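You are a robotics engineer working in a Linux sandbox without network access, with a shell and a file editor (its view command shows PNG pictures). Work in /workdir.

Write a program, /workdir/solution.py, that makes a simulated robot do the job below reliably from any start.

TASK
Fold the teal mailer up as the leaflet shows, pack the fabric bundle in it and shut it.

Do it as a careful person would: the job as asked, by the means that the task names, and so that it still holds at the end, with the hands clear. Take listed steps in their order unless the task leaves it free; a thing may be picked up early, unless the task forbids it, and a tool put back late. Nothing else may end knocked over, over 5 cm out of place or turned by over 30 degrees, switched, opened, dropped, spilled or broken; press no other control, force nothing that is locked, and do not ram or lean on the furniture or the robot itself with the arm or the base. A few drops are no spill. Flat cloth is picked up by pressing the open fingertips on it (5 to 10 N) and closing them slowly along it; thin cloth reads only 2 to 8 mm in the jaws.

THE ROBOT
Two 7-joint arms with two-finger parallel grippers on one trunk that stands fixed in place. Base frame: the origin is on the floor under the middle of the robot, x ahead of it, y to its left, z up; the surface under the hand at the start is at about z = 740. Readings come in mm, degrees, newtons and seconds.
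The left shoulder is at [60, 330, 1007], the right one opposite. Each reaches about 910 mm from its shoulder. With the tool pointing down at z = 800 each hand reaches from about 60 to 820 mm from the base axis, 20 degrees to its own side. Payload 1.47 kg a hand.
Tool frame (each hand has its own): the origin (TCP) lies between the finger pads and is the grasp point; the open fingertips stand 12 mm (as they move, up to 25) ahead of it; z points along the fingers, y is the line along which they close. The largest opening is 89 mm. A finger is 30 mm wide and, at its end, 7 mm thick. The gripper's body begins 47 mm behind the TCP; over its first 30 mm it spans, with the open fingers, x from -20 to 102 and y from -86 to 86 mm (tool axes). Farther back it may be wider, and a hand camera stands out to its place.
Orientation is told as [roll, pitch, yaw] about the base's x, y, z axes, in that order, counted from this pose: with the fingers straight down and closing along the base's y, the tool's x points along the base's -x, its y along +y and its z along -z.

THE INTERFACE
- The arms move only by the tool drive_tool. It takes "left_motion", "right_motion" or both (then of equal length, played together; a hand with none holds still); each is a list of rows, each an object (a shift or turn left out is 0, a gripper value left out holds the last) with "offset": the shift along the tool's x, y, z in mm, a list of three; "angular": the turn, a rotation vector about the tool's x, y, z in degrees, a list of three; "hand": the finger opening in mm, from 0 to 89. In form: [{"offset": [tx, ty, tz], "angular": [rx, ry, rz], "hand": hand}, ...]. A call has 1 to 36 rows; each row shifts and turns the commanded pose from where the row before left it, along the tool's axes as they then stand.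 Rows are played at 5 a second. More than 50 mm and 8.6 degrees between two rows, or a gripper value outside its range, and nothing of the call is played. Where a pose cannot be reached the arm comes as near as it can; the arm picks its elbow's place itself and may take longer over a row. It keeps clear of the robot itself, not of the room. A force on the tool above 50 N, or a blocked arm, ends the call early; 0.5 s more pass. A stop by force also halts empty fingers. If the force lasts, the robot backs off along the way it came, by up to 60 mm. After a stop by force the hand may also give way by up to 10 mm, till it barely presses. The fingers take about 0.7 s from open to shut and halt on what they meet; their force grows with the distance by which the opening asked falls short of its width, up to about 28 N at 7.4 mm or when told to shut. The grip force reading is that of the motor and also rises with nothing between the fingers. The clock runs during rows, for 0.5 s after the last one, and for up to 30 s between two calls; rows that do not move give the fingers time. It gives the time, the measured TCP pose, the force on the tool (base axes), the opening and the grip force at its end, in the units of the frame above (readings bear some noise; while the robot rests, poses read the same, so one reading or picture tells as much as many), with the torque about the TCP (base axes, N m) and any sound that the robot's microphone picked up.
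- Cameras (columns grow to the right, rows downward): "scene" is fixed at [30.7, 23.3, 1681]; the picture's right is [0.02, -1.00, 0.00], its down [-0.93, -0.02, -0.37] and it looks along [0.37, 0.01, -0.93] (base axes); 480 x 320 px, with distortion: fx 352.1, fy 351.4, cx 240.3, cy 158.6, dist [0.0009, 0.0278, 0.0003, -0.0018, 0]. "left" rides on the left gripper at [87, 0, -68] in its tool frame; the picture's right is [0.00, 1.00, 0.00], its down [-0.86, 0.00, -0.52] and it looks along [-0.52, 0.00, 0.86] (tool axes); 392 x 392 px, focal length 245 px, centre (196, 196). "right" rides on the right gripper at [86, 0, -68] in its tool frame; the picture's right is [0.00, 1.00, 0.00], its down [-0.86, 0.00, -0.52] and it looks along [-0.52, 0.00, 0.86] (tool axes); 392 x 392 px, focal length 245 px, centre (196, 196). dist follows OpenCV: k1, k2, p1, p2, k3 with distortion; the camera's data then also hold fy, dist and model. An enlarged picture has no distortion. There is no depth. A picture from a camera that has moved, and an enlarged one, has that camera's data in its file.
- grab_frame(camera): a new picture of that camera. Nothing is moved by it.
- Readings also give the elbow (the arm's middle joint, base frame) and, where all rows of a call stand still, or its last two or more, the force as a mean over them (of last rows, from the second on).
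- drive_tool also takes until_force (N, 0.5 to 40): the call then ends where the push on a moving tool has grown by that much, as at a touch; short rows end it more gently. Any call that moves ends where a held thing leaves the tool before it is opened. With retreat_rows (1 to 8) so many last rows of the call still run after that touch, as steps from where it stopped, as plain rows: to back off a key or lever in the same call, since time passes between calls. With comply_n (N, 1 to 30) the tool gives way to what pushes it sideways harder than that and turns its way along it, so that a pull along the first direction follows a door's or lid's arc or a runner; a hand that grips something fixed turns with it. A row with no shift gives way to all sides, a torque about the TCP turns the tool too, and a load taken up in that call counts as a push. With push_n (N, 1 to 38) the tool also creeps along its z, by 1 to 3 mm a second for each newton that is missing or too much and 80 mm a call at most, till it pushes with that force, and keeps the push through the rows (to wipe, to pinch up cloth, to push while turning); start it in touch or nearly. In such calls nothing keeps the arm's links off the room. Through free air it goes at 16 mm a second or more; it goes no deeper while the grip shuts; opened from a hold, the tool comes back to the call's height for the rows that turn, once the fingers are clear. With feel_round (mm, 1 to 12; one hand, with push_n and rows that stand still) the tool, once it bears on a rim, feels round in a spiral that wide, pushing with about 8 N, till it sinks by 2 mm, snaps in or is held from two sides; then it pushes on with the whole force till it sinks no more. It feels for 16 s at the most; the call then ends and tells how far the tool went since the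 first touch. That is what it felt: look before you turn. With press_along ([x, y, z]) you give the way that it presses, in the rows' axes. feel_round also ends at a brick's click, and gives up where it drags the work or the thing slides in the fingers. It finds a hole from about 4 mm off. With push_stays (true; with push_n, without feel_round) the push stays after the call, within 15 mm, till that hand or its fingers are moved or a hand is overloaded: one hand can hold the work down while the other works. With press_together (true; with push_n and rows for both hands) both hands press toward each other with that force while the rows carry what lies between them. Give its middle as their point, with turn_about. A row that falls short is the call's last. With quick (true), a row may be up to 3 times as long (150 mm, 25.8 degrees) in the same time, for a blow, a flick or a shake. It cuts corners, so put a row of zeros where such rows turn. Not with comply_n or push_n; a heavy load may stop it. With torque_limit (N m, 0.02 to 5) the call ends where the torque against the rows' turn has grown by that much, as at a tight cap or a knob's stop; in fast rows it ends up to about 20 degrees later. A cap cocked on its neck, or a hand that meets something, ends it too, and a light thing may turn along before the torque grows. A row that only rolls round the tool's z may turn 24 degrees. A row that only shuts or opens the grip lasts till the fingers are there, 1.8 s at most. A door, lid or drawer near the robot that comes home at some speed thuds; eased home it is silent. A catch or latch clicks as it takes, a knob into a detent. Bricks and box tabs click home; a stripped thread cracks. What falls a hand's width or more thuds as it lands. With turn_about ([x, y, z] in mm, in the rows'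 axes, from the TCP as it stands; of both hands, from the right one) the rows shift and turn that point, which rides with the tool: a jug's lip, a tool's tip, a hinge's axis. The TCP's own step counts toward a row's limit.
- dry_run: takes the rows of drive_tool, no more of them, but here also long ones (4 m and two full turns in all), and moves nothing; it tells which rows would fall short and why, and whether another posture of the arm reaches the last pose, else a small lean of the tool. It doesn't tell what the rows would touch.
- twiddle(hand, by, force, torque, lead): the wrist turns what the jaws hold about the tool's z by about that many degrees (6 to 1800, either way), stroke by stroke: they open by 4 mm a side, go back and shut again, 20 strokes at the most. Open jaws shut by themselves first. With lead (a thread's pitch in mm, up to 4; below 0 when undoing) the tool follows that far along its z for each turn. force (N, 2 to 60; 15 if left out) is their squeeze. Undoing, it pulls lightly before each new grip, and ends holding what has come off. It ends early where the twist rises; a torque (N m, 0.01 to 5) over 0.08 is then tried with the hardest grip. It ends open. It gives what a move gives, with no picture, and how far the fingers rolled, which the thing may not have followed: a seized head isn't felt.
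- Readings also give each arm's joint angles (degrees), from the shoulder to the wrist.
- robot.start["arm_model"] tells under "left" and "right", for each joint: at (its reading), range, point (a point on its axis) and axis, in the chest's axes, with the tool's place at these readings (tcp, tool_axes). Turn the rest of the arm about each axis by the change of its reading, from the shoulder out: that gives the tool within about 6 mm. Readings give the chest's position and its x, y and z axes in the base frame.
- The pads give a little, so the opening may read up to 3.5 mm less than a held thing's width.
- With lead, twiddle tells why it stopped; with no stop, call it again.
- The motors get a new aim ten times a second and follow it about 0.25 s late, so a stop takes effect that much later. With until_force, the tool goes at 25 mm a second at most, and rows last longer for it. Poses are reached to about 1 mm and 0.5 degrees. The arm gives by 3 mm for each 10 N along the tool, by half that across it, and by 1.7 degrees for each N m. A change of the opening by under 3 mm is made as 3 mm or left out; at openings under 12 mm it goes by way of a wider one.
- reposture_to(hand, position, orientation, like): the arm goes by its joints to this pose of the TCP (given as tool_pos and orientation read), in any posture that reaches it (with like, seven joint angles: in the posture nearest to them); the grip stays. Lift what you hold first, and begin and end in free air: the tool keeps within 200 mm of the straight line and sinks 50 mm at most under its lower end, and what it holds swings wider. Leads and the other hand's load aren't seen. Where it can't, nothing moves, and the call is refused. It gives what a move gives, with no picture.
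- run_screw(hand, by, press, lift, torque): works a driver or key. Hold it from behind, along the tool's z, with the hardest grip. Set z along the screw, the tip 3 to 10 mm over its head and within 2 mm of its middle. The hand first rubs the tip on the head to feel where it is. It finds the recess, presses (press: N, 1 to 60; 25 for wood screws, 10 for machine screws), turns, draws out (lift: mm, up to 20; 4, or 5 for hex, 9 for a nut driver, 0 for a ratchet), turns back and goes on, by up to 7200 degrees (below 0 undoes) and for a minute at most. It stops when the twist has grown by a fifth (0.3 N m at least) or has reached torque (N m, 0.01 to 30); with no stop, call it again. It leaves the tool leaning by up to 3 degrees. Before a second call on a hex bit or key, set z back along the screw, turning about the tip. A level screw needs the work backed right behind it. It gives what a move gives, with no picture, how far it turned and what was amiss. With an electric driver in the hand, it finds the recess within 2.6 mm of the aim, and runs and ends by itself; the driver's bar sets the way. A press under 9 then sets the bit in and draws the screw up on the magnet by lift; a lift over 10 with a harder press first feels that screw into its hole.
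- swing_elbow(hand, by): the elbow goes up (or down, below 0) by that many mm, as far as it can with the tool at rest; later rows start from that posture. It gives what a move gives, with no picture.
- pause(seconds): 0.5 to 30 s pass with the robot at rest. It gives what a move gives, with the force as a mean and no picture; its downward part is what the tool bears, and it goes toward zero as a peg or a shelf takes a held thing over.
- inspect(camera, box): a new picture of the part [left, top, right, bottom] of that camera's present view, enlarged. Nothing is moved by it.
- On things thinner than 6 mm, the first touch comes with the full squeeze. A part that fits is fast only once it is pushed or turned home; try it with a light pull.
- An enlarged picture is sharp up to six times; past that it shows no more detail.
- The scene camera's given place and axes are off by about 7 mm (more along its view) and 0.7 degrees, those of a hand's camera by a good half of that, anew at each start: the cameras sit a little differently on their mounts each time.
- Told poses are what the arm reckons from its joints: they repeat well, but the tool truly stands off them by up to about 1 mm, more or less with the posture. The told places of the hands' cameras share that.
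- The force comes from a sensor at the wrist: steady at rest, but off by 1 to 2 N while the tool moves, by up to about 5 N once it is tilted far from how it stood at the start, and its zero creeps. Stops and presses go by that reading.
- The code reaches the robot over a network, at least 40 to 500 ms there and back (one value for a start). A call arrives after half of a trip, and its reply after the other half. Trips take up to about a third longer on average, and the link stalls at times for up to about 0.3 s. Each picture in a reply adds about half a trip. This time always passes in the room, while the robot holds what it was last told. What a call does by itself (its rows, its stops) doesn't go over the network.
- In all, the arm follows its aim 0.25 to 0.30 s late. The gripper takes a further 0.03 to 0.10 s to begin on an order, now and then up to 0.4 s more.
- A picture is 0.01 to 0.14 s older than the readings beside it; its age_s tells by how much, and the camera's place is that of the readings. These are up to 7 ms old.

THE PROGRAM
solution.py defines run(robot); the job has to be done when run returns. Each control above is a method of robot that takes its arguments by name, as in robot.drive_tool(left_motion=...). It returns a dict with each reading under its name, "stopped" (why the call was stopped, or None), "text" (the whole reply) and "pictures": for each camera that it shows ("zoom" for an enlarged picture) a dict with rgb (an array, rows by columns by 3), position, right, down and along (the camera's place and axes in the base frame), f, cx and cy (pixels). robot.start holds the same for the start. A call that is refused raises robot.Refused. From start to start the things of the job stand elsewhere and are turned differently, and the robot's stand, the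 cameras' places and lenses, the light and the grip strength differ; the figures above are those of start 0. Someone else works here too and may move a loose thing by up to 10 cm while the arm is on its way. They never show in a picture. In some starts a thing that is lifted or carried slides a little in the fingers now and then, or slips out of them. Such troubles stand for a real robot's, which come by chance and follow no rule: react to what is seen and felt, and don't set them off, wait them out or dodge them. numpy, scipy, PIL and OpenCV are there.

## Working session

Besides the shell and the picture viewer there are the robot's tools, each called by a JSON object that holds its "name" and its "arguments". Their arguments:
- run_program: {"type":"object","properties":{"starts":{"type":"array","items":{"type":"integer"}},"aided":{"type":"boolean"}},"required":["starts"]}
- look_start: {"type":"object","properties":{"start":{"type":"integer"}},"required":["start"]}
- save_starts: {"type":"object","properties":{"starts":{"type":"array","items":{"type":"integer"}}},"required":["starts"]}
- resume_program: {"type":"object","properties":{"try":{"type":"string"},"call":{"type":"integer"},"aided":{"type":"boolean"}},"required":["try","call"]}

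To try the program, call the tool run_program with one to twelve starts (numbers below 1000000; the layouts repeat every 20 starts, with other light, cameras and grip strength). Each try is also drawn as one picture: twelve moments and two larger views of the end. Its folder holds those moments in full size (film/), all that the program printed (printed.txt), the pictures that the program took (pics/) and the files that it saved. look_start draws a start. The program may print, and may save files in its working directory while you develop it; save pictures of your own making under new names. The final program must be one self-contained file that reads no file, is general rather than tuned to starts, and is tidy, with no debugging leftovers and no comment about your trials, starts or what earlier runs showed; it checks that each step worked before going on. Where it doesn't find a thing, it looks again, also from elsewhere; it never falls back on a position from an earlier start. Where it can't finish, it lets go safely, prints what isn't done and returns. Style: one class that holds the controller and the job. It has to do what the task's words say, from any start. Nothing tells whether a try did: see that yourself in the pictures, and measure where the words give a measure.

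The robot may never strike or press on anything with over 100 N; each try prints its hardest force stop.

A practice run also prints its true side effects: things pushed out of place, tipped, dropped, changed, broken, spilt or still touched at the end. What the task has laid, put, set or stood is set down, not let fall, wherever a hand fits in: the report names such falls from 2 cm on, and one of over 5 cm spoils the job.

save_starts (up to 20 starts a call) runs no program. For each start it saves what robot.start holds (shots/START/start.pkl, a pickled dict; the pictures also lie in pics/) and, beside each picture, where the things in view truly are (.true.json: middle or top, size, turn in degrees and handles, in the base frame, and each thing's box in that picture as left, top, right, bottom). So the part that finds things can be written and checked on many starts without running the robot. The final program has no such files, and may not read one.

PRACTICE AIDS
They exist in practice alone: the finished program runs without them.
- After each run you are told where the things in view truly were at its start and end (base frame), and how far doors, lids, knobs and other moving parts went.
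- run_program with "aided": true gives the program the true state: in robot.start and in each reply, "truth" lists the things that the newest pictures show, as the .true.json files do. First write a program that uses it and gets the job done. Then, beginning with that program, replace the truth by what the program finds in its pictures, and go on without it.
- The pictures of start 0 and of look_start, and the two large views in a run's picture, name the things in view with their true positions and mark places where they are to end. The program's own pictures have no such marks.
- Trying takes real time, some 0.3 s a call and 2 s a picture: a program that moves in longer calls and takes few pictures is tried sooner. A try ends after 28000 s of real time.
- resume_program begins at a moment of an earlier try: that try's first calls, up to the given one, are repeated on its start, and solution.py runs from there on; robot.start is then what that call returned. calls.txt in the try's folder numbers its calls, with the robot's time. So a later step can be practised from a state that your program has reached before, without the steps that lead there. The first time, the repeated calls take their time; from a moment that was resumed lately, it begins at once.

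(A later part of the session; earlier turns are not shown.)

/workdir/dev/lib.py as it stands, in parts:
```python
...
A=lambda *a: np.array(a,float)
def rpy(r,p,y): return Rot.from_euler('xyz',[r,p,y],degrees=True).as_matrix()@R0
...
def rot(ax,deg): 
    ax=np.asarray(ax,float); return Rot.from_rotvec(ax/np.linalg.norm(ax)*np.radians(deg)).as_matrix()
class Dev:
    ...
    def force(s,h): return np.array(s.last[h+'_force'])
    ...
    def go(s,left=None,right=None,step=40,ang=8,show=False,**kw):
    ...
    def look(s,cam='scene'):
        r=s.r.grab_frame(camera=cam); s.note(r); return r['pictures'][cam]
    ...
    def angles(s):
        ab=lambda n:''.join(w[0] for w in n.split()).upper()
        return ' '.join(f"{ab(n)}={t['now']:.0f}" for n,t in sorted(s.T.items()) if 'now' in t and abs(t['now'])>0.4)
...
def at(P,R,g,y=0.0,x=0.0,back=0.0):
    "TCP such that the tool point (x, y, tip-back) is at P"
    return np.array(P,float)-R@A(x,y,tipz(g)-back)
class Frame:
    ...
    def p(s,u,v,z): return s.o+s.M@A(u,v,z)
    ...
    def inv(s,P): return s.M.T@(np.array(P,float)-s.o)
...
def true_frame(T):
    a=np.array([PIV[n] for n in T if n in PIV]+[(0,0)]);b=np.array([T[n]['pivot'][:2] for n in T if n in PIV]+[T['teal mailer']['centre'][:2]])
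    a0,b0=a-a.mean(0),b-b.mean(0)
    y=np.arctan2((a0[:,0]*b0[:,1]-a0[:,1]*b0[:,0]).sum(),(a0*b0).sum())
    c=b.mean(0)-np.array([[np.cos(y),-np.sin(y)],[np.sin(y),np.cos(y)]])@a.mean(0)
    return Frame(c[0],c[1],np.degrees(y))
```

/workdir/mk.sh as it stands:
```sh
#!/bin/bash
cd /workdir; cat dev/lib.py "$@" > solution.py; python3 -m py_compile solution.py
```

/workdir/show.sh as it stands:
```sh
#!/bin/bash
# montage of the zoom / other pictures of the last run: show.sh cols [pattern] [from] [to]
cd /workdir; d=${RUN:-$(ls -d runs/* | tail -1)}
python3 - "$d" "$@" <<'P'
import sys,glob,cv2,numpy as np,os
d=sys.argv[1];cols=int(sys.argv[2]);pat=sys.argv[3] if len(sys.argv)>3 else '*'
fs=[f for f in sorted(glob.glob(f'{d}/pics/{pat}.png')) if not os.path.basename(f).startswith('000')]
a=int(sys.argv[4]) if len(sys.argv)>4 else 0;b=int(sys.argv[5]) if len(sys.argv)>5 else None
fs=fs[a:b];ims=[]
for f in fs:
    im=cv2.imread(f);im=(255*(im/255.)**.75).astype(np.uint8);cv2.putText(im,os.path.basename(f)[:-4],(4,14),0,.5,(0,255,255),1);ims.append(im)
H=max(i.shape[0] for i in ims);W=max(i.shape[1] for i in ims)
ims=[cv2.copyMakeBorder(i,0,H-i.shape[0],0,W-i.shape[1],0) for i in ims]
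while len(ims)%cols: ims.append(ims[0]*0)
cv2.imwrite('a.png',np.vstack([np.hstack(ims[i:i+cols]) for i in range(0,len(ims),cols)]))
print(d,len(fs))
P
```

View /workdir/a.png

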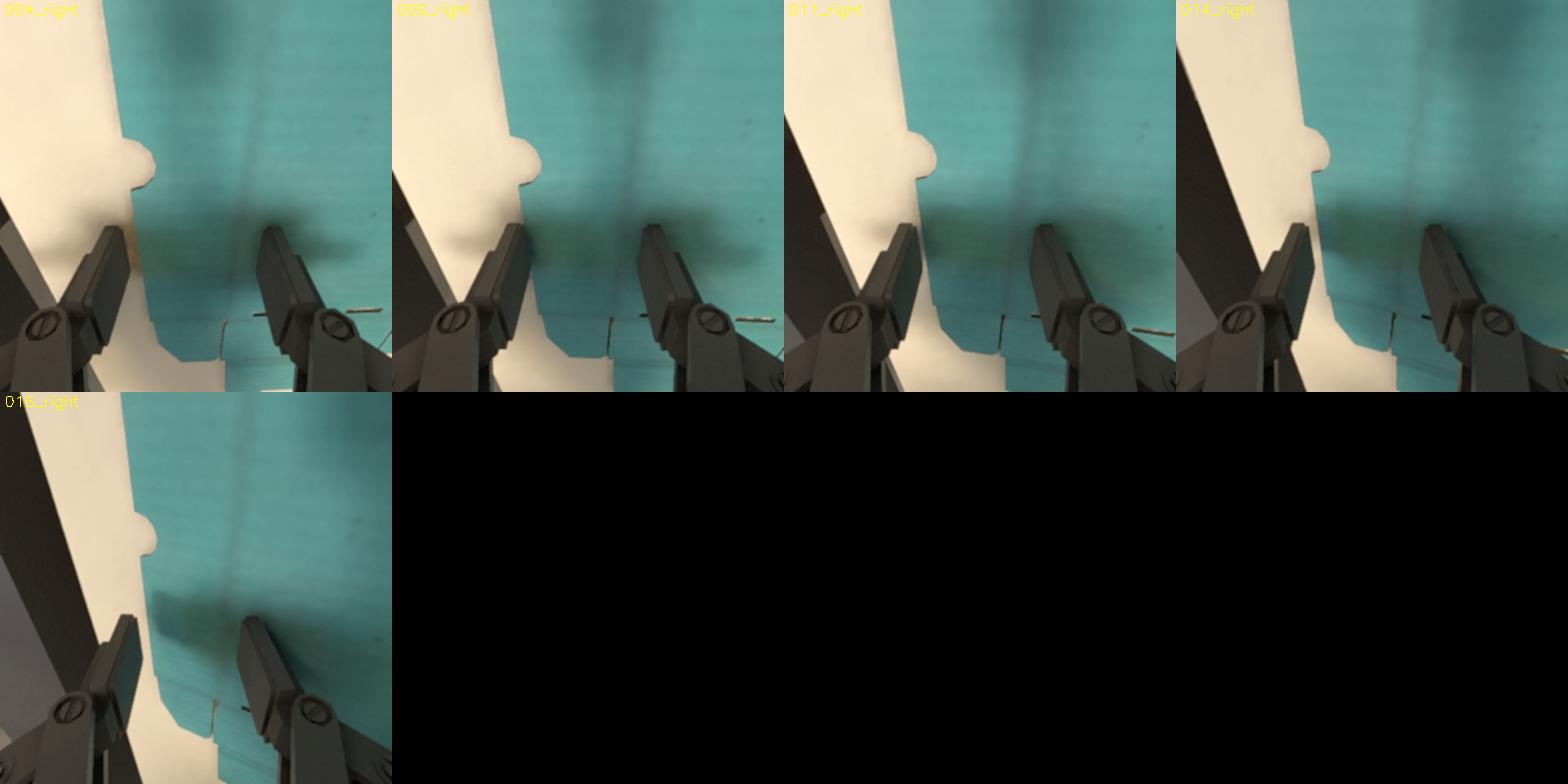

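```bash
cd /workdir; cat > dev/e6.py <<'E'
def run(robot):
    d=Dev(robot); F=true_frame(d.T)
    def st(tag,pic=True):
        if pic: d.look('right')
        print(tag,*[f"{F.inv(d.last[h+'_tool_pos'])} F{d.force(h)} g{d.last[h+'_opening']} {d.last[h+'_finger_force']}" for h in ('right',)],*((d.T['teal mailer']['centre'],d.T['teal mailer']['tilt'],d.angles()) if pic else ()))
    v=-45
    def pose(u,z,roll,g,ask=None):
        R=rot(F.M[:,1],roll)@F.R(0,0,-90)
        return at(F.p(u,v,z),R,g,y=g/2+(4 if roll>0 else 0))+(F.M[:,0]*4 if roll>0 else 0),R,g if ask is None else ask
    d.go(left=[(A(400,380,950),rpy(0,0,60))],right=[pose(-39,60,-3.5,66),pose(-39,10,-3.5,66)])
    d.go(right=[pose(-39,-5,-3.5,66),(None,None,None,2)],step=4); st('press')
    d.go(right=[pose(-39,-5,-3.5,62,60),(None,None,None,2)]); st('60',0)
    d.go(right=[pose(-39,-5,-3.5,60,56),(None,None,None,2)]); st('56',0)
    d.go(right=[pose(-39,-5,-3.5,58,53),(None,None,None,2)]); st('53')
    for r,g in ((-1,53),(2,53),(6,53),(11,50),(17,50),(25,47)):
        d.go(right=[pose(-40,-6,r,g+4,g),(None,None,None,2)],ang=2); st(f'roll {r}')
    if d.T['front wall']['now']<10: return
    d.go(right=[pose(-46,-3,25,g) for g in (44,40,36,31,26)]+[(None,None,None,2)]); st('g26')
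    d.go(right=[pose(-46,-1,25,g) for g in (36,46,60,75)]+[(None,None,None,2)]); st('free')
    d.go(right=[pose(-46,-1,25,g) for g in (60,46,36,26,20,15,10)]+[(None,None,None,2)]); st('g10')
    d.go(right=[pose(-46,-1,25,g) for g in (20,36,46,60,75)]+[(None,None,None,2)]); st('free')
    robot.pause(seconds=5); st('wait')
    d.go(right=[pose(-46,-1,25,g) for g in (60,46,36,26,20,15,10)]+[pose(-46,-1,45,10),(None,None,None,2)],ang=4); st('45')
    d.go(right=[pose(-46,-1,45,g) for g in (20,36,46,60,75)]+[(None,None,None,2)]); st('free')
E
./mk.sh dev/e6.py
```

```text
(no output)
```

{"name": "run_program", "arguments": {"starts": [14], "aided": true}}

```text
start 14: the program ran to its end; ended at 29 s after 19 calls; force stops 0; side effects: club box is still touched; picture: runs/010_start14/film.png
truly, at the start (base frame, mm): teal mailer middle [391.0, 93.0, 741.0], turned -93.0 degrees; fabric bundle middle [498.0, -133.0, 755.0], turned 166.0 degrees; teal mailer inside top [395.0, 93.0, 743.0], turned -93.0 degrees; teal mailer left back ear middle [474.0, 212.0, 741.0], turned to 0.0 degrees (shut 90.0, open 0.0); teal mailer left wall top middle [400.0, 247.0, 741.0], turned to 0.0 degrees (shut 90.0, open 0.0); teal mailer left outer wall middle [398.0, 220.0, 741.0], turned to 0.0 degrees (shut 90.0, open 0.0); teal mailer left inner wall middle [401.0, 273.0, 741.0], turned to 0.0 degrees (shut 90.0, open 0.0); teal mailer left lid wing middle [552.0, 194.0, 741.0], turned to 0.0 degrees (shut 90.0, open 0.0); teal mailer back wall middle [469.0, 89.0, 741.0], turned to -0.0 degrees (shut 90.0, open 0.0); teal mailer left front ear middle [322.0, 220.0, 741.0], turned to -0.0 degrees (shut 90.0, open 0.0); teal mailer lid middle [545.0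, 85.0, 741.0], turned to -0.0 degrees (shut 90.0, open 0.0); teal mailer tuck flap middle [617.0, 81.0, 741.0], turned to -0.0 degrees (shut 90.0, open 0.0); teal mailer front wall middle [314.0, 97.0, 741.0], turned to 0.0 degrees (shut 90.0, open 0.0); teal mailer right inner wall middle [382.0, -87.0, 741.0], turned to 0.0 degrees (shut 90.0, open 0.0); teal mailer right wall top middle [383.0, -60.0, 741.0], turned to 0.0 degrees (shut 90.0, open 0.0); teal mailer right outer wall middle [385.0, -34.0, 741.0], turned to 0.0 degrees (shut 90.0, open 0.0)
truly, at the end (base frame, mm): teal mailer middle [391.0, 93.0, 741.0], turned -93.0 degrees; fabric bundle middle [498.0, -133.0, 755.0], turned 166.0 degrees; teal mailer inside top [395.0, 93.0, 743.0], turned -93.0 degrees; teal mailer front wall middle [314.0, 97.0, 742.0], turned to 0.1 degrees (shut 90.0, open 0.0); teal mailer right front ear middle [308.0, -26.0, 742.0], turned to 0.0 degrees (shut 90.0, open 0.0); teal mailer right outer wall middle [384.0, -34.0, 742.0], turned to 0.1 degrees (shut 90.0, open 0.0); teal mailer right wall top middle [383.0, -61.0, 742.0], turned to -0.0 degrees (shut 90.0, open 0.0); teal mailer back wall middle [468.0, 89.0, 742.0], turned to 0.0 degrees (shut 90.0, open 0.0); teal mailer right inner wall middle [381.0, -87.0, 742.0], turned to -0.0 degrees (shut 90.0, open 0.0); teal mailer left front ear middle [321.0, 220.0, 742.0], turned to 0.0 degrees (shut 90.0, open 0.0); teal mailer left outer wall middle [398.0, 220.0, 742.0], turned to 0.2 degrees (shut 90.0, open 0.0); teal mailer left wall top middle [399.0, 247.0, 742.0], turned to -0.0 degrees (shut 90.0, open 0.0); teal mailer lid middle [544.0, 85.0, 742.0], turned to -0.0 degrees (shut 90.0, open 0.0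); teal mailer left back ear middle [474.0, 212.0, 742.0], turned to 0.0 degrees (shut 90.0, open 0.0); teal mailer right lid wing middle [540.0, -24.0, 742.0], turned to 0.1 degrees (shut 90.0, open 0.0); teal mailer left inner wall middle [400.0, 273.0, 742.0], turned to -0.0 degrees (shut 90.0, open 0.0)
truly, parts that move: teal mailer left back ear turns from 90 (shut) to 0 (open) degrees: 0 at the start, 0 to 0 on the way, 0 at the end; teal mailer left wall top turns from 90 (shut) to 0 (open) degrees: 0 at the start, 0 to 0 on the way, -0 at the end; teal mailer left outer wall turns from 90 (shut) to 0 (open) degrees: 0 at the start, 0 to 0.3 on the way, 0.2 at the end; teal mailer left inner wall turns from 90 (shut) to 0 (open) degrees: 0 at the start, 0 to 0 on the way, -0 at the end; teal mailer left lid wing turns from 90 (shut) to 0 (open) degrees: 0 at the start, 0 to 0 on the way, 0 at the end; teal mailer back wall turns from 90 (shut) to 0 (open) degrees: -0 at the start, -0 to -0 on the way, 0 at the end; teal mailer left front ear turns from 90 (shut) to 0 (open) degrees: -0 at the start, -0 to -0 on the way, 0 at the end; teal mailer lid turns from 90 (shut) to 0 (open) degrees: -0 at the start, -0 to -0 on the way, -0 at the end
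press [-74.5 -44.1  19.4] F[-4.8 -5.3 15.7] g69.2 6.3 [391.0, 94.0, 741.0] 0 
60 [-72.7 -43.3  21.8] F[-5.8 -6.  18.1] g61.9 5.9
56 [-73.3 -43.   22.1] F[-8.6 -5.1 18.3] g59.5 8.5
53 [-72.7 -41.8  23. ] F[-8.6 -3.3 17.4] g55.1 6.6 [393.0, 95.0, 741.0] 0 
roll -1 [-70.4 -41.4  22.4] F[-6.  -1.4 14.9] g56.4 7.9 [394.0, 95.0, 741.0] 0 
roll 2 [-68.2 -41.4  23.7] F[-4.1  0.1 11. ] g55.9 7.9 [395.0, 95.0, 741.0] 0 FW=3
roll 6 [-66.5 -41.2  25.3] F[-3.8  0.9 10.7] g56.4 7.8 [395.0, 95.0, 741.0] 0 FW=7
STOP stopped in row 4 (right hand): the held thing left the tool; the commanded pose is now the measured one
roll 11 [-58.6 -41.7  27.6] F[-0.7 -0.1  2. ] g48.9 0.1 [396.0, 95.0, 742.0] 0 
roll 17 [-57.  -44.4  25.4] F[2.2 0.5 4.2] g49.9 1.2 [392.0, 93.0, 741.0] 0 
roll 25 [-53.5 -45.2  26.5] F[0.  0.2 3. ] g48.1 0.0 [391.0, 93.0, 741.0] 0
```

```bash
cd /workdir; ./show.sh 5 '*' 0 15
```

```text
runs/010_start14 8
```

View /workdir/a.png

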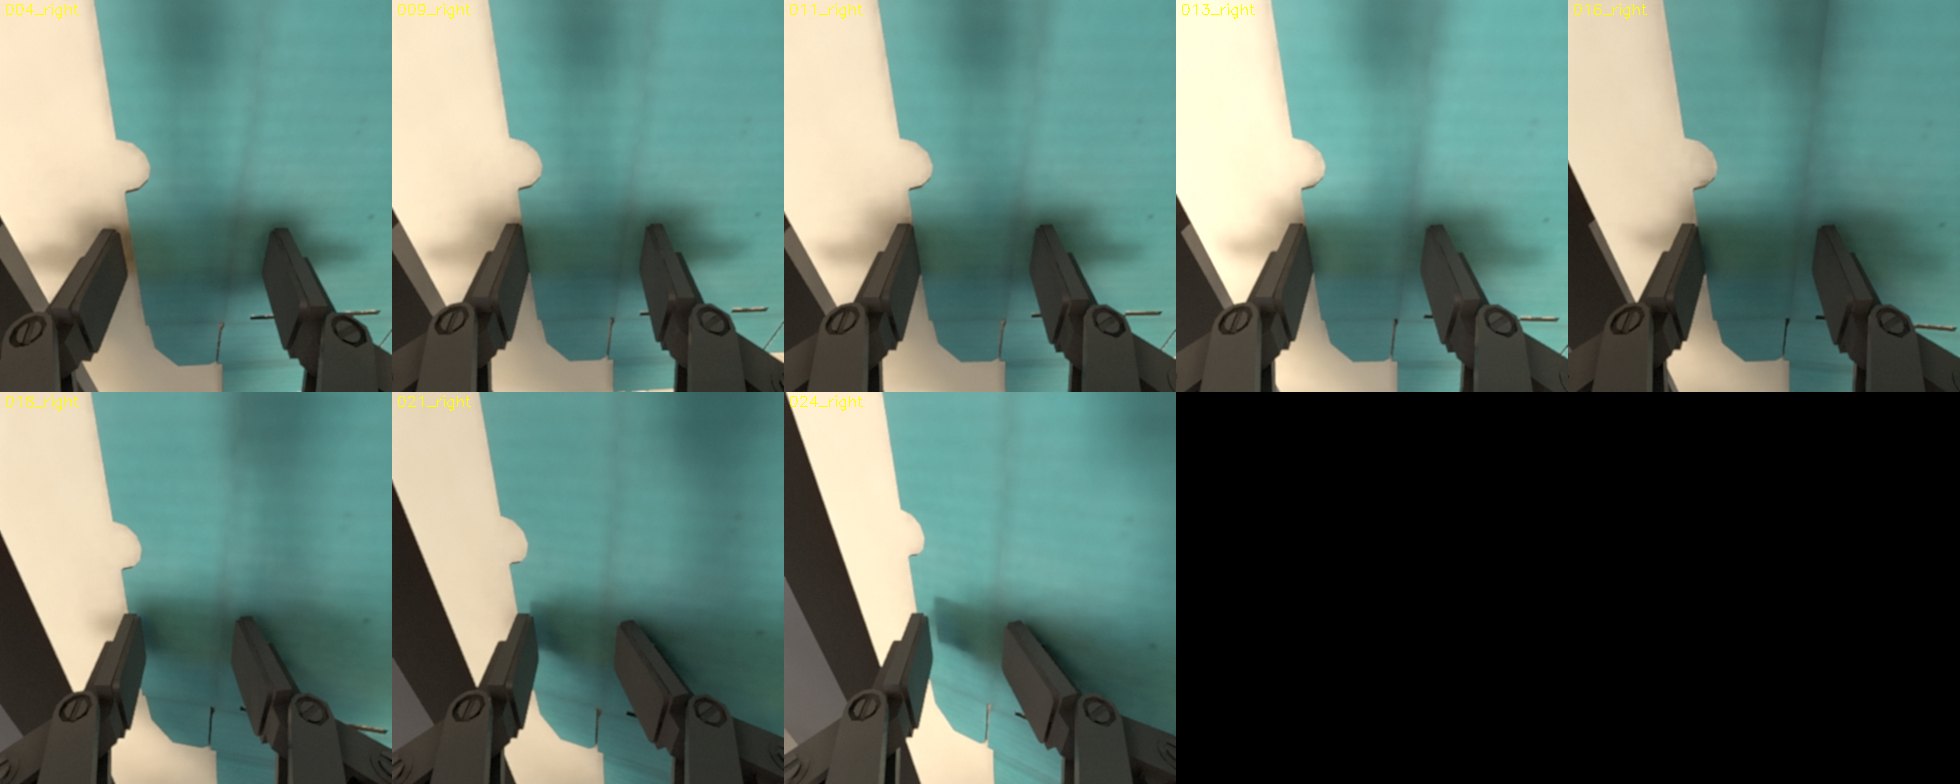

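```bash
cd /workdir; cat > dev/e7.py <<'E'
def run(robot):
    d=Dev(robot); F=true_frame(d.T)
    def st(tag,pic=True):
        if pic: d.look('right')
        print(tag,*[f"{F.inv(d.last[h+'_tool_pos'])} F{d.force(h)}" for h in ('right',)],*((d.T['teal mailer']['centre'][:2],d.angles()) if pic else ()))
    Rl=F.R(0,0,20)
    Rl=F.R(0,0,0)
    R=F.R(0,0,0)
    d.go(left=[(at(F.p(-5,62,60),Rl,70),Rl,70),(at(F.p(-5,62,12),Rl,70),None)],right=[(F.p(-76,-165,100),R,0)])
    d.go(left=[(at(F.p(-5,62,-6),Rl,70),None),(None,None,None,2)],step=4); print(d.force('left'))
    P=lambda v,z: at(F.p(-77,v,z),R,0,y=4)
    d.go(right=[(P(-160,6),None)])
    d.go(right=[(P(-160,.3),None,None,2),(P(-149,.3),None,None,3),(None,None,None,2)],step=4)
    v=-149
    while d.force('right')[1]>-5 and v<-144:
        v+=1; d.go(right=[(P(v,.3),None),(None,None,None,2)])
    print(v,d.force('right'))
    L=-100-v
    way=[(P(-100-L*np.cos(np.radians(a)),.3+L*np.sin(np.radians(a))),None) for a in range(5,36,5)]
    d.go(right=way+[(None,None,None,2)]); st('35')
    if d.T['right front ear']['now']<10: return
    for vv in (-120,-102,-88,-70):
        d.go(right=[(P(vv,26),None),(None,None,None,2)],step=10); st(f'push {vv}')
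        d.go(right=[(P(-156,26),None)],step=25); st('   free')
        if vv<-80: d.go(right=[(P(-156,15),None),(P(-140,15),None)],step=15)
    robot.pause(seconds=4); st('wait')
    R=F.R(0,0,-90)
    P=lambda u,z,v=-105: at(F.p(u,v,z),R,0,y=4)
    d.go(right=[(P(-120,40,-150),R),(P(-115,22),R)])
    for uu in (-90,-75,-56,-42,-25):
        d.go(right=[(P(uu,22,-95),None),(None,None,None,2)],step=10); st(f'wall {uu}')
        if uu>-80:
            d.go(right=[(P(-108,22,-95),None)],step=25); st('   free')
E
./mk.sh dev/e7.py
```

```text
(no output)
```

{"name": "run_program", "arguments": {"starts": [14], "aided": true}}

```text
start 14: the program ran to its end; ended at 21 s after 11 calls; force stops 0; side effects: club box is still touched; picture: runs/011_start14/film.png
truly, at the start (base frame, mm): teal mailer middle [391.0, 93.0, 741.0], turned -93.0 degrees; fabric bundle middle [498.0, -133.0, 755.0], turned 166.0 degrees; teal mailer inside top [395.0, 93.0, 743.0], turned -93.0 degrees; teal mailer left back ear middle [474.0, 212.0, 741.0], turned to 0.0 degrees (shut 90.0, open 0.0); teal mailer left wall top middle [400.0, 247.0, 741.0], turned to 0.0 degrees (shut 90.0, open 0.0); teal mailer left outer wall middle [398.0, 220.0, 741.0], turned to 0.0 degrees (shut 90.0, open 0.0); teal mailer left inner wall middle [401.0, 273.0, 741.0], turned to 0.0 degrees (shut 90.0, open 0.0); teal mailer left lid wing middle [552.0, 194.0, 741.0], turned to 0.0 degrees (shut 90.0, open 0.0); teal mailer back wall middle [469.0, 89.0, 741.0], turned to -0.0 degrees (shut 90.0, open 0.0); teal mailer left front ear middle [322.0, 220.0, 741.0], turned to -0.0 degrees (shut 90.0, open 0.0); teal mailer lid middle [545.0, 85.0, 741.0], turned to -0.0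 degrees (shut 90.0, open 0.0); teal mailer tuck flap middle [617.0, 81.0, 741.0], turned to -0.0 degrees (shut 90.0, open 0.0); teal mailer front wall middle [314.0, 97.0, 741.0], turned to 0.0 degrees (shut 90.0, open 0.0); teal mailer right inner wall middle [382.0, -87.0, 741.0], turned to 0.0 degrees (shut 90.0, open 0.0); teal mailer right wall top middle [383.0, -60.0, 741.0], turned to 0.0 degrees (shut 90.0, open 0.0); teal mailer right outer wall middle [385.0, -34.0, 741.0], turned to 0.0 degrees (shut 90.0, open 0.0)
truly, at the end (base frame, mm): teal mailer middle [392.0, 93.0, 741.0], turned -93.0 degrees; fabric bundle middle [498.0, -133.0, 755.0], turned 166.0 degrees; teal mailer inside top [396.0, 93.0, 743.0], turned -93.0 degrees; teal mailer right front ear middle [309.0, -26.0, 742.0], turned to -0.0 degrees (shut 90.0, open 0.0); teal mailer left outer wall middle [399.0, 220.0, 741.0], turned to 0.0 degrees (shut 90.0, open 0.0); teal mailer right outer wall middle [385.0, -34.0, 741.0], turned to -0.0 degrees (shut 90.0, open 0.0); teal mailer right wall top middle [383.0, -60.0, 742.0], turned to -0.0 degrees (shut 90.0, open 0.0); teal mailer left wall top middle [401.0, 247.0, 742.0], turned to -0.0 degrees (shut 90.0, open 0.0); teal mailer front wall middle [315.0, 97.0, 741.0], turned to 0.0 degrees (shut 90.0, open 0.0); teal mailer right inner wall middle [382.0, -87.0, 742.0], turned to -0.0 degrees (shut 90.0, open 0.0); teal mailer left back ear middle [475.0, 212.0, 741.0], turned to 0.0 degrees (shut 90.0, open 0.0); teal mailer back wall middle [470.0, 89.0, 741.0], turned to 0.0 degrees (shut 90.0, open 0.0); teal mailer left inner wall middle [402.0, 273.0, 742.0], turned to -0.0 degrees (shut 90.0, open 0.0); teal mailer right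 back ear middle [461.0, -34.0, 742.0], turned to -0.0 degrees (shut 90.0, open 0.0); teal mailer left lid wing middle [553.0, 193.0, 742.0], turned to 0.0 degrees (shut 90.0, open 0.0); teal mailer lid middle [545.0, 85.0, 742.0], turned to -0.0 degrees (shut 90.0, open 0.0)
truly, parts that move: teal mailer left back ear turns from 90 (shut) to 0 (open) degrees: 0 at the start, 0 to 0 on the way, 0 at the end; teal mailer left wall top turns from 90 (shut) to 0 (open) degrees: 0 at the start, 0 to 0 on the way, -0 at the end; teal mailer left outer wall turns from 90 (shut) to 0 (open) degrees: 0 at the start, 0 to 0 on the way, 0 at the end; teal mailer left inner wall turns from 90 (shut) to 0 (open) degrees: 0 at the start, 0 to 0 on the way, -0 at the end; teal mailer left lid wing turns from 90 (shut) to 0 (open) degrees: 0 at the start, 0 to 0 on the way, 0 at the end; teal mailer back wall turns from 90 (shut) to 0 (open) degrees: -0 at the start, -0 to -0 on the way, 0 at the end; teal mailer left front ear turns from 90 (shut) to 0 (open) degrees: -0 at the start, -0 to -0 on the way, 0 at the end; teal mailer lid turns from 90 (shut) to 0 (open) degrees: -0 at the start, -0 to -0 on the way, -0 at the end
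[-8.3  2.3 22.5]
-144 [-0.5 -2.8  4.9]
35 [ -77.  -139.4   49.7] F[ 0.  -0.3 -0.4] [392.0, 93.0]
```

```bash
cd /workdir; ./show.sh 5 '*' 7 17
```

```text
Traceback (most recent call last):
  File "<stdin>", line 8, in <module>
ValueError: max() iterable argument is empty
```

View /workdir/a.png

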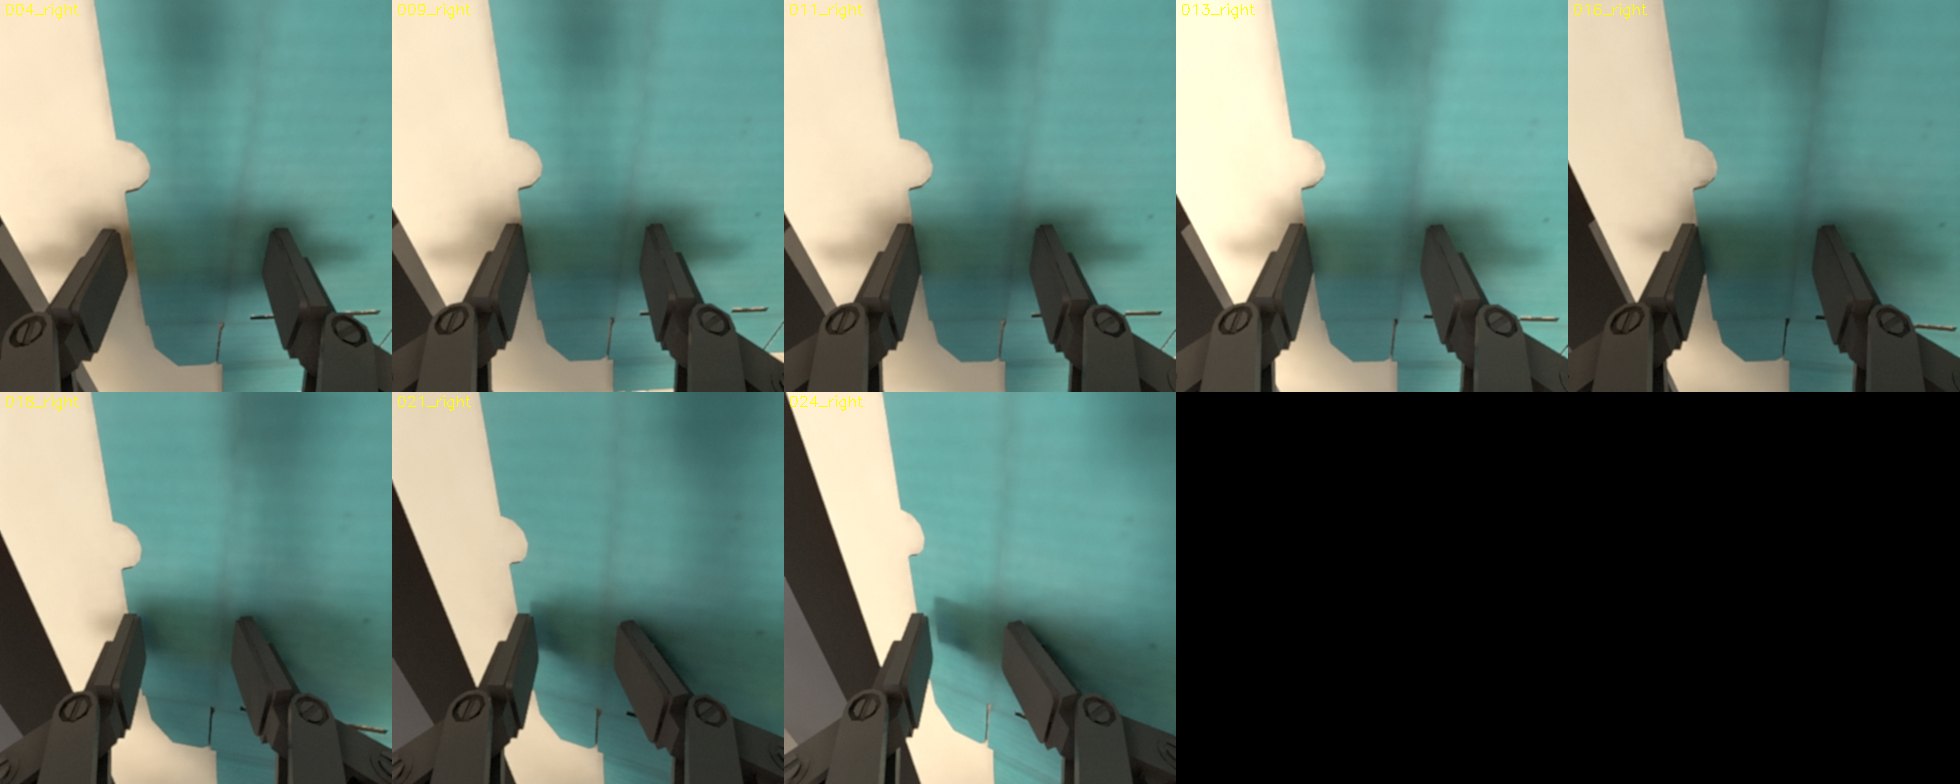

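```bash
cd /workdir; cat > dev/e7.py <<'E'
def run(robot):
    d=Dev(robot); F=true_frame(d.T)
    def st(tag,pic=True):
        if pic: d.look('right')
        print(tag,*[f"{F.inv(d.last[h+'_tool_pos'])} F{d.force(h)}" for h in ('right',)],*((d.T['teal mailer']['centre'][:2],d.angles()) if pic else ()))
    Rl=rot(F.M[:,0],0)@F.R(0,0,0)
    R=F.R(4,0,0); g=60
    d.go(left=[(at(F.p(-5,95,60),Rl,70),Rl,70),(at(F.p(-5,95,12),Rl,70),None)],right=[(F.p(-76,-135,100),R,g)])
    P=lambda v,z: at(F.p(-77,v,z),R,g,y=-g/2)
    d.go(left=[(at(F.p(-5,95,-6),Rl,70),None,None,6)],right=[(P(-160,6),None,None,6)]); print(d.force('left'))
    d.go(right=[(P(-160,-.3),None,None,2),(P(-147,-.3),None,None,3),(None,None,None,2)],step=4)
    v=-147; st('edge',0)
    L=-100-v
    way=[(P(-100-L*np.cos(np.radians(a)),-.3+L*np.sin(np.radians(a))),None) for a in range(5,41,5)]
    d.go(right=way+[(None,None,None,2)]); st('40')
    if d.T['right front ear']['now']<10: return
    for vv in (-120,-102,-88,-70):
        d.go(right=[(P(vv,28),None),(None,None,None,2)],step=10); st(f'push {vv}')
        d.go(right=[(P(-156,28),None)],step=25); st('   free')
        if vv<-110: d.go(right=[(P(-156,15),None),(P(-140,15),None)],step=15)
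    robot.pause(seconds=4); st('wait')
    R=F.R(0,0,0)
    R=F.R(0,0,-90)
    P=lambda u,z,v=-105: at(F.p(u,v,z),R,g,y=-g/2)
    d.go(right=[(P(-120,70,-130),None),(P(-120,70,-120),R),(P(-115,22,-95),R)])
    for uu in (-90,-75,-56,-42,-25):
        d.go(right=[(P(uu,22,-95),None),(None,None,None,2)],step=10); st(f'wall {uu}')
        if uu>-80:
            d.go(right=[(P(-108,22,-95),None)],step=25); st('   free')
E
./mk.sh dev/e7.py
```

```text
(no output)
```

{"name": "run_program", "arguments": {"starts": [14], "aided": true}}

```text
start 14: the program ran to its end; ended at 68 s after 43 calls; force stops 1, the hardest at 50 N; side effects: club box is still touched; club box left side is still touched; picture: runs/012_start14/film.png
truly, at the start (base frame, mm): teal mailer middle [391.0, 93.0, 741.0], turned -93.0 degrees; fabric bundle middle [498.0, -133.0, 755.0], turned 166.0 degrees; teal mailer inside top [395.0, 93.0, 743.0], turned -93.0 degrees; teal mailer left back ear middle [474.0, 212.0, 741.0], turned to 0.0 degrees (shut 90.0, open 0.0); teal mailer left wall top middle [400.0, 247.0, 741.0], turned to 0.0 degrees (shut 90.0, open 0.0); teal mailer left outer wall middle [398.0, 220.0, 741.0], turned to 0.0 degrees (shut 90.0, open 0.0); teal mailer left inner wall middle [401.0, 273.0, 741.0], turned to 0.0 degrees (shut 90.0, open 0.0); teal mailer left lid wing middle [552.0, 194.0, 741.0], turned to 0.0 degrees (shut 90.0, open 0.0); teal mailer back wall middle [469.0, 89.0, 741.0], turned to -0.0 degrees (shut 90.0, open 0.0); teal mailer left front ear middle [322.0, 220.0, 741.0], turned to -0.0 degrees (shut 90.0, open 0.0); teal mailer lid middle [545.0, 85.0, 741.0], turned to -0.0 degrees (shut 90.0, open 0.0);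 teal mailer tuck flap middle [617.0, 81.0, 741.0], turned to -0.0 degrees (shut 90.0, open 0.0); teal mailer front wall middle [314.0, 97.0, 741.0], turned to 0.0 degrees (shut 90.0, open 0.0); teal mailer right inner wall middle [382.0, -87.0, 741.0], turned to 0.0 degrees (shut 90.0, open 0.0); teal mailer right wall top middle [383.0, -60.0, 741.0], turned to 0.0 degrees (shut 90.0, open 0.0); teal mailer right outer wall middle [385.0, -34.0, 741.0], turned to 0.0 degrees (shut 90.0, open 0.0)
truly, at the end (base frame, mm): teal mailer middle [394.0, 103.0, 741.0], turned -95.0 degrees; fabric bundle middle [498.0, -133.0, 755.0], turned 166.0 degrees; teal mailer inside top [398.0, 102.0, 743.0], turned -95.0 degrees; teal mailer right front ear middle [309.0, -13.0, 750.0], turned to 20.4 degrees (shut 90.0, open 0.0); teal mailer left outer wall middle [405.0, 229.0, 741.0], turned to -0.0 degrees (shut 90.0, open 0.0); teal mailer left wall top middle [407.0, 256.0, 742.0], turned to 0.8 degrees (shut 90.0, open 0.0); teal mailer right outer wall middle [384.0, -24.0, 742.0], turned to 0.2 degrees (shut 90.0, open 0.0); teal mailer left back ear middle [480.0, 219.0, 742.0], turned to 0.0 degrees (shut 90.0, open 0.0); teal mailer left inner wall middle [409.0, 282.0, 742.0], turned to -0.0 degrees (shut 90.0, open 0.0); teal mailer right wall top middle [382.0, -51.0, 742.0], turned to -0.0 degrees (shut 90.0, open 0.0); teal mailer front wall middle [317.0, 109.0, 742.0], turned to 0.0 degrees (shut 90.0, open 0.0); teal mailer right inner wall middle [380.0, -77.0, 742.0], turned to -0.0 degrees (shut 90.0, open 0.0); teal mailer back wall middle [472.0, 96.0, 742.0], turned to 0.0 degrees (shut 90.0, open 0.0); teal mailer right back ear middle [460.0,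 -26.0, 742.0], turned to 0.1 degrees (shut 90.0, open 0.0); teal mailer left lid wing middle [558.0, 198.0, 742.0], turned to 0.0 degrees (shut 90.0, open 0.0); teal mailer lid middle [547.0, 90.0, 742.0], turned to -0.0 degrees (shut 90.0, open 0.0)
truly, parts that move: teal mailer left back ear turns from 90 (shut) to 0 (open) degrees: 0 at the start, 0 to 0 on the way, 0 at the end; teal mailer left wall top turns from 90 (shut) to 0 (open) degrees: 0 at the start, 0 to 0.8 on the way, 0.8 at the end; teal mailer left outer wall turns from 90 (shut) to 0 (open) degrees: 0 at the start, -0.1 to 0 on the way, -0 at the end; teal mailer left inner wall turns from 90 (shut) to 0 (open) degrees: 0 at the start, 0 to 0 on the way, -0 at the end; teal mailer left lid wing turns from 90 (shut) to 0 (open) degrees: 0 at the start, 0 to 0 on the way, 0 at the end; teal mailer back wall turns from 90 (shut) to 0 (open) degrees: -0 at the start, -0 to -0 on the way, 0 at the end; teal mailer left front ear turns from 90 (shut) to 0 (open) degrees: -0 at the start, -0 to 0.1 on the way, 0.1 at the end; teal mailer lid turns from 90 (shut) to 0 (open) degrees: -0 at the start, -0 to -0 on the way, -0 at the end
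[-9.2  3.  24.7]
edge [ -77.8 -120.8   23.1] F[ 0.5 -4.9  1.1]
40 [ -77.9 -109.6   53. ] F[-0.6 -5.   2.5] [392.0, 93.0] RFE=37
push -120 [-77.9 -99.4  55.4] F[ -5.9 -17.7  16.2] [393.0, 96.0] LWT=1 RFE=44
   free [ -77.6 -127.6   52.1] F[-0.2 -0.2  0. ] [393.0, 96.0] LWT=1 RFE=20
STOP stopped in row 3 (left hand): the force on the tool passed its limit at 50 N (the readings are from after the stop); the commanded pose is now the measured one
push -102 [ -78.5 -108.3   40.1] F[-0.6  0.4  0.2] [394.0, 103.0] LWT=1 RFE=20
   free [ -77.8 -128.6   50.9] F[-0.1  0.  -0.4] [394.0, 103.0] LWT=1 RFE=20
push -88 [-77.2 -60.4  50.9] F[-0.3 -0.3  0.1] [394.0, 103.0] LWT=1 RFE=20
   free [ -77.6 -128.2   51.5] F[-0.4 -0.3 -0.2] [394.0, 103.0] LWT=1 RFE=20
push -70 [-77.6 -42.7  50.9] F[ 0.  -0.1  0.1] [394.0, 103.0] LWT=1 RFE=20
   free [ -77.6 -128.8   50.6] F[-0.3 -0.1  0.2] [394.0, 103.0] LWT=1 RFE=20
wait [ -77.6 -128.8   50.6] F[-0.3 -0.1  0.2] [394.0, 103.0] LWT=1 RFE=20
wall -90 [-60.3 -95.7  42.7] F[ 0.1  0.  -0.3] [394.0, 103.0] LWT=1 RFE=20
wall -75 [-45.5 -95.9  42.9] F[-0.3  0.3 -0.1] [394.0, 103.0] LWT=1 RFE=20
   free [-78.6 -96.5  43. ] F[ 0.  -0.1 -0.2] [394.0, 103.0] LWT=1 RFE=20
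wall -56 [-25.8 -95.7  43.5] F[-0.4  0.  -0.2] [394.0, 103.0] LWT=1 RFE=20
   free [-77.9 -95.5  43.1] F[0.  0.  0.1] [394.0, 103.0] LWT=1 RFE=20
wall -42 [-12.5 -95.8  43.2] F[-0.5 -0.1  0.1] [394.0, 103.0] LWT=1 RFE=20
   free [-78.1 -96.1  43.3] F[-0.2  0.5  0.2] [394.0, 103.0] LWT=1 RFE=20
wall -25 [  4.4 -95.8  42.7] F[-0.4 -0.1  0.2] [394.0, 103.0] LWT=1 RFE=20
   free [-78.1 -96.4  43.3] F[0.  0.2 0.2] [394.0, 103.0] LWT=1 RFE=20
```

```bash
cd /workdir; cat > dev/e8.py <<'E'
def run(robot):
    d=Dev(robot); F=true_frame(d.T)
    def st(tag,pic=True):
        if pic: d.look('right')
        print(tag,*[f"{F.inv(d.last[h+'_tool_pos'])} F{d.force(h)}" for h in ('right',)],*((d.T['teal mailer']['centre'][:2],d.angles()) if pic else ()))
    g=60
    def fold(H,n,L,pre,R,name,series):
        n=A(*n,0)
        P=lambda r,z: at(F.p(*(A(*H,0)+n*r)[:2],z),R,g,y=-g/2)
        d.go(right=[(P(L+8,80),R,g)]); d.go(right=[(P(L+8,8),None)])
        d.go(right=[(P(L+6,-.3),None,None,2),(P(L-pre,-.3),None,None,3),(None,None,None,2)],step=4); st('edge',0)
        def arc(a):
            c,s=np.cos(np.radians(a)),np.sin(np.radians(a))
            p=pre*min(1,(80-a)/45)
            return P((L-p)*c,(L-p)*s-.3-(0 if a<65 else (a-60)*.5))
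        d.go(right=[(arc(a),None) for a in range(5,21,5)]+[(None,None,None,2)]); st('20')
        if d.T[name]['now']<10: d.go(right=[(P(L,80),R,g)]);return
        d.go(right=[(arc(a),None) for a in range(25,81,5)]+[(P(0,26),None,None,2),(None,None,None,2)]); st('90')
        for r in series:
            d.go(right=[(P(r,26),None),(None,None,None,2)],step=10); st(f'push {r}')
            d.go(right=[(P(40,26),None)],step=25); st('   free')
        d.r.pause(seconds=5); st('wait')
        d.go(right=[(P(40,80),None)])
    Rl=F.R(0,0,0)
    d.go(left=[(at(F.p(10,85,60),Rl,70),Rl,70),(at(F.p(10,85,12),Rl,70),None),(at(F.p(10,85,-6),Rl,70),None,None,5)],right=[(F.p(-100,-100,150),F.R(0,0,0),g)])
    if F.o[0]<400:
        fold((-77,-100),(0,-1),52,5,F.R(4,0,0),'right front ear',(0,-12,-25,-40))
    else:
        fold((-54,-45),(-1,0),47,9,rot(F.M[:,1],-4)@F.R(0,0,-90),'front wall',(0,-8,-16,-28))
E
./mk.sh dev/e8.py
```

```text
(no output)
```

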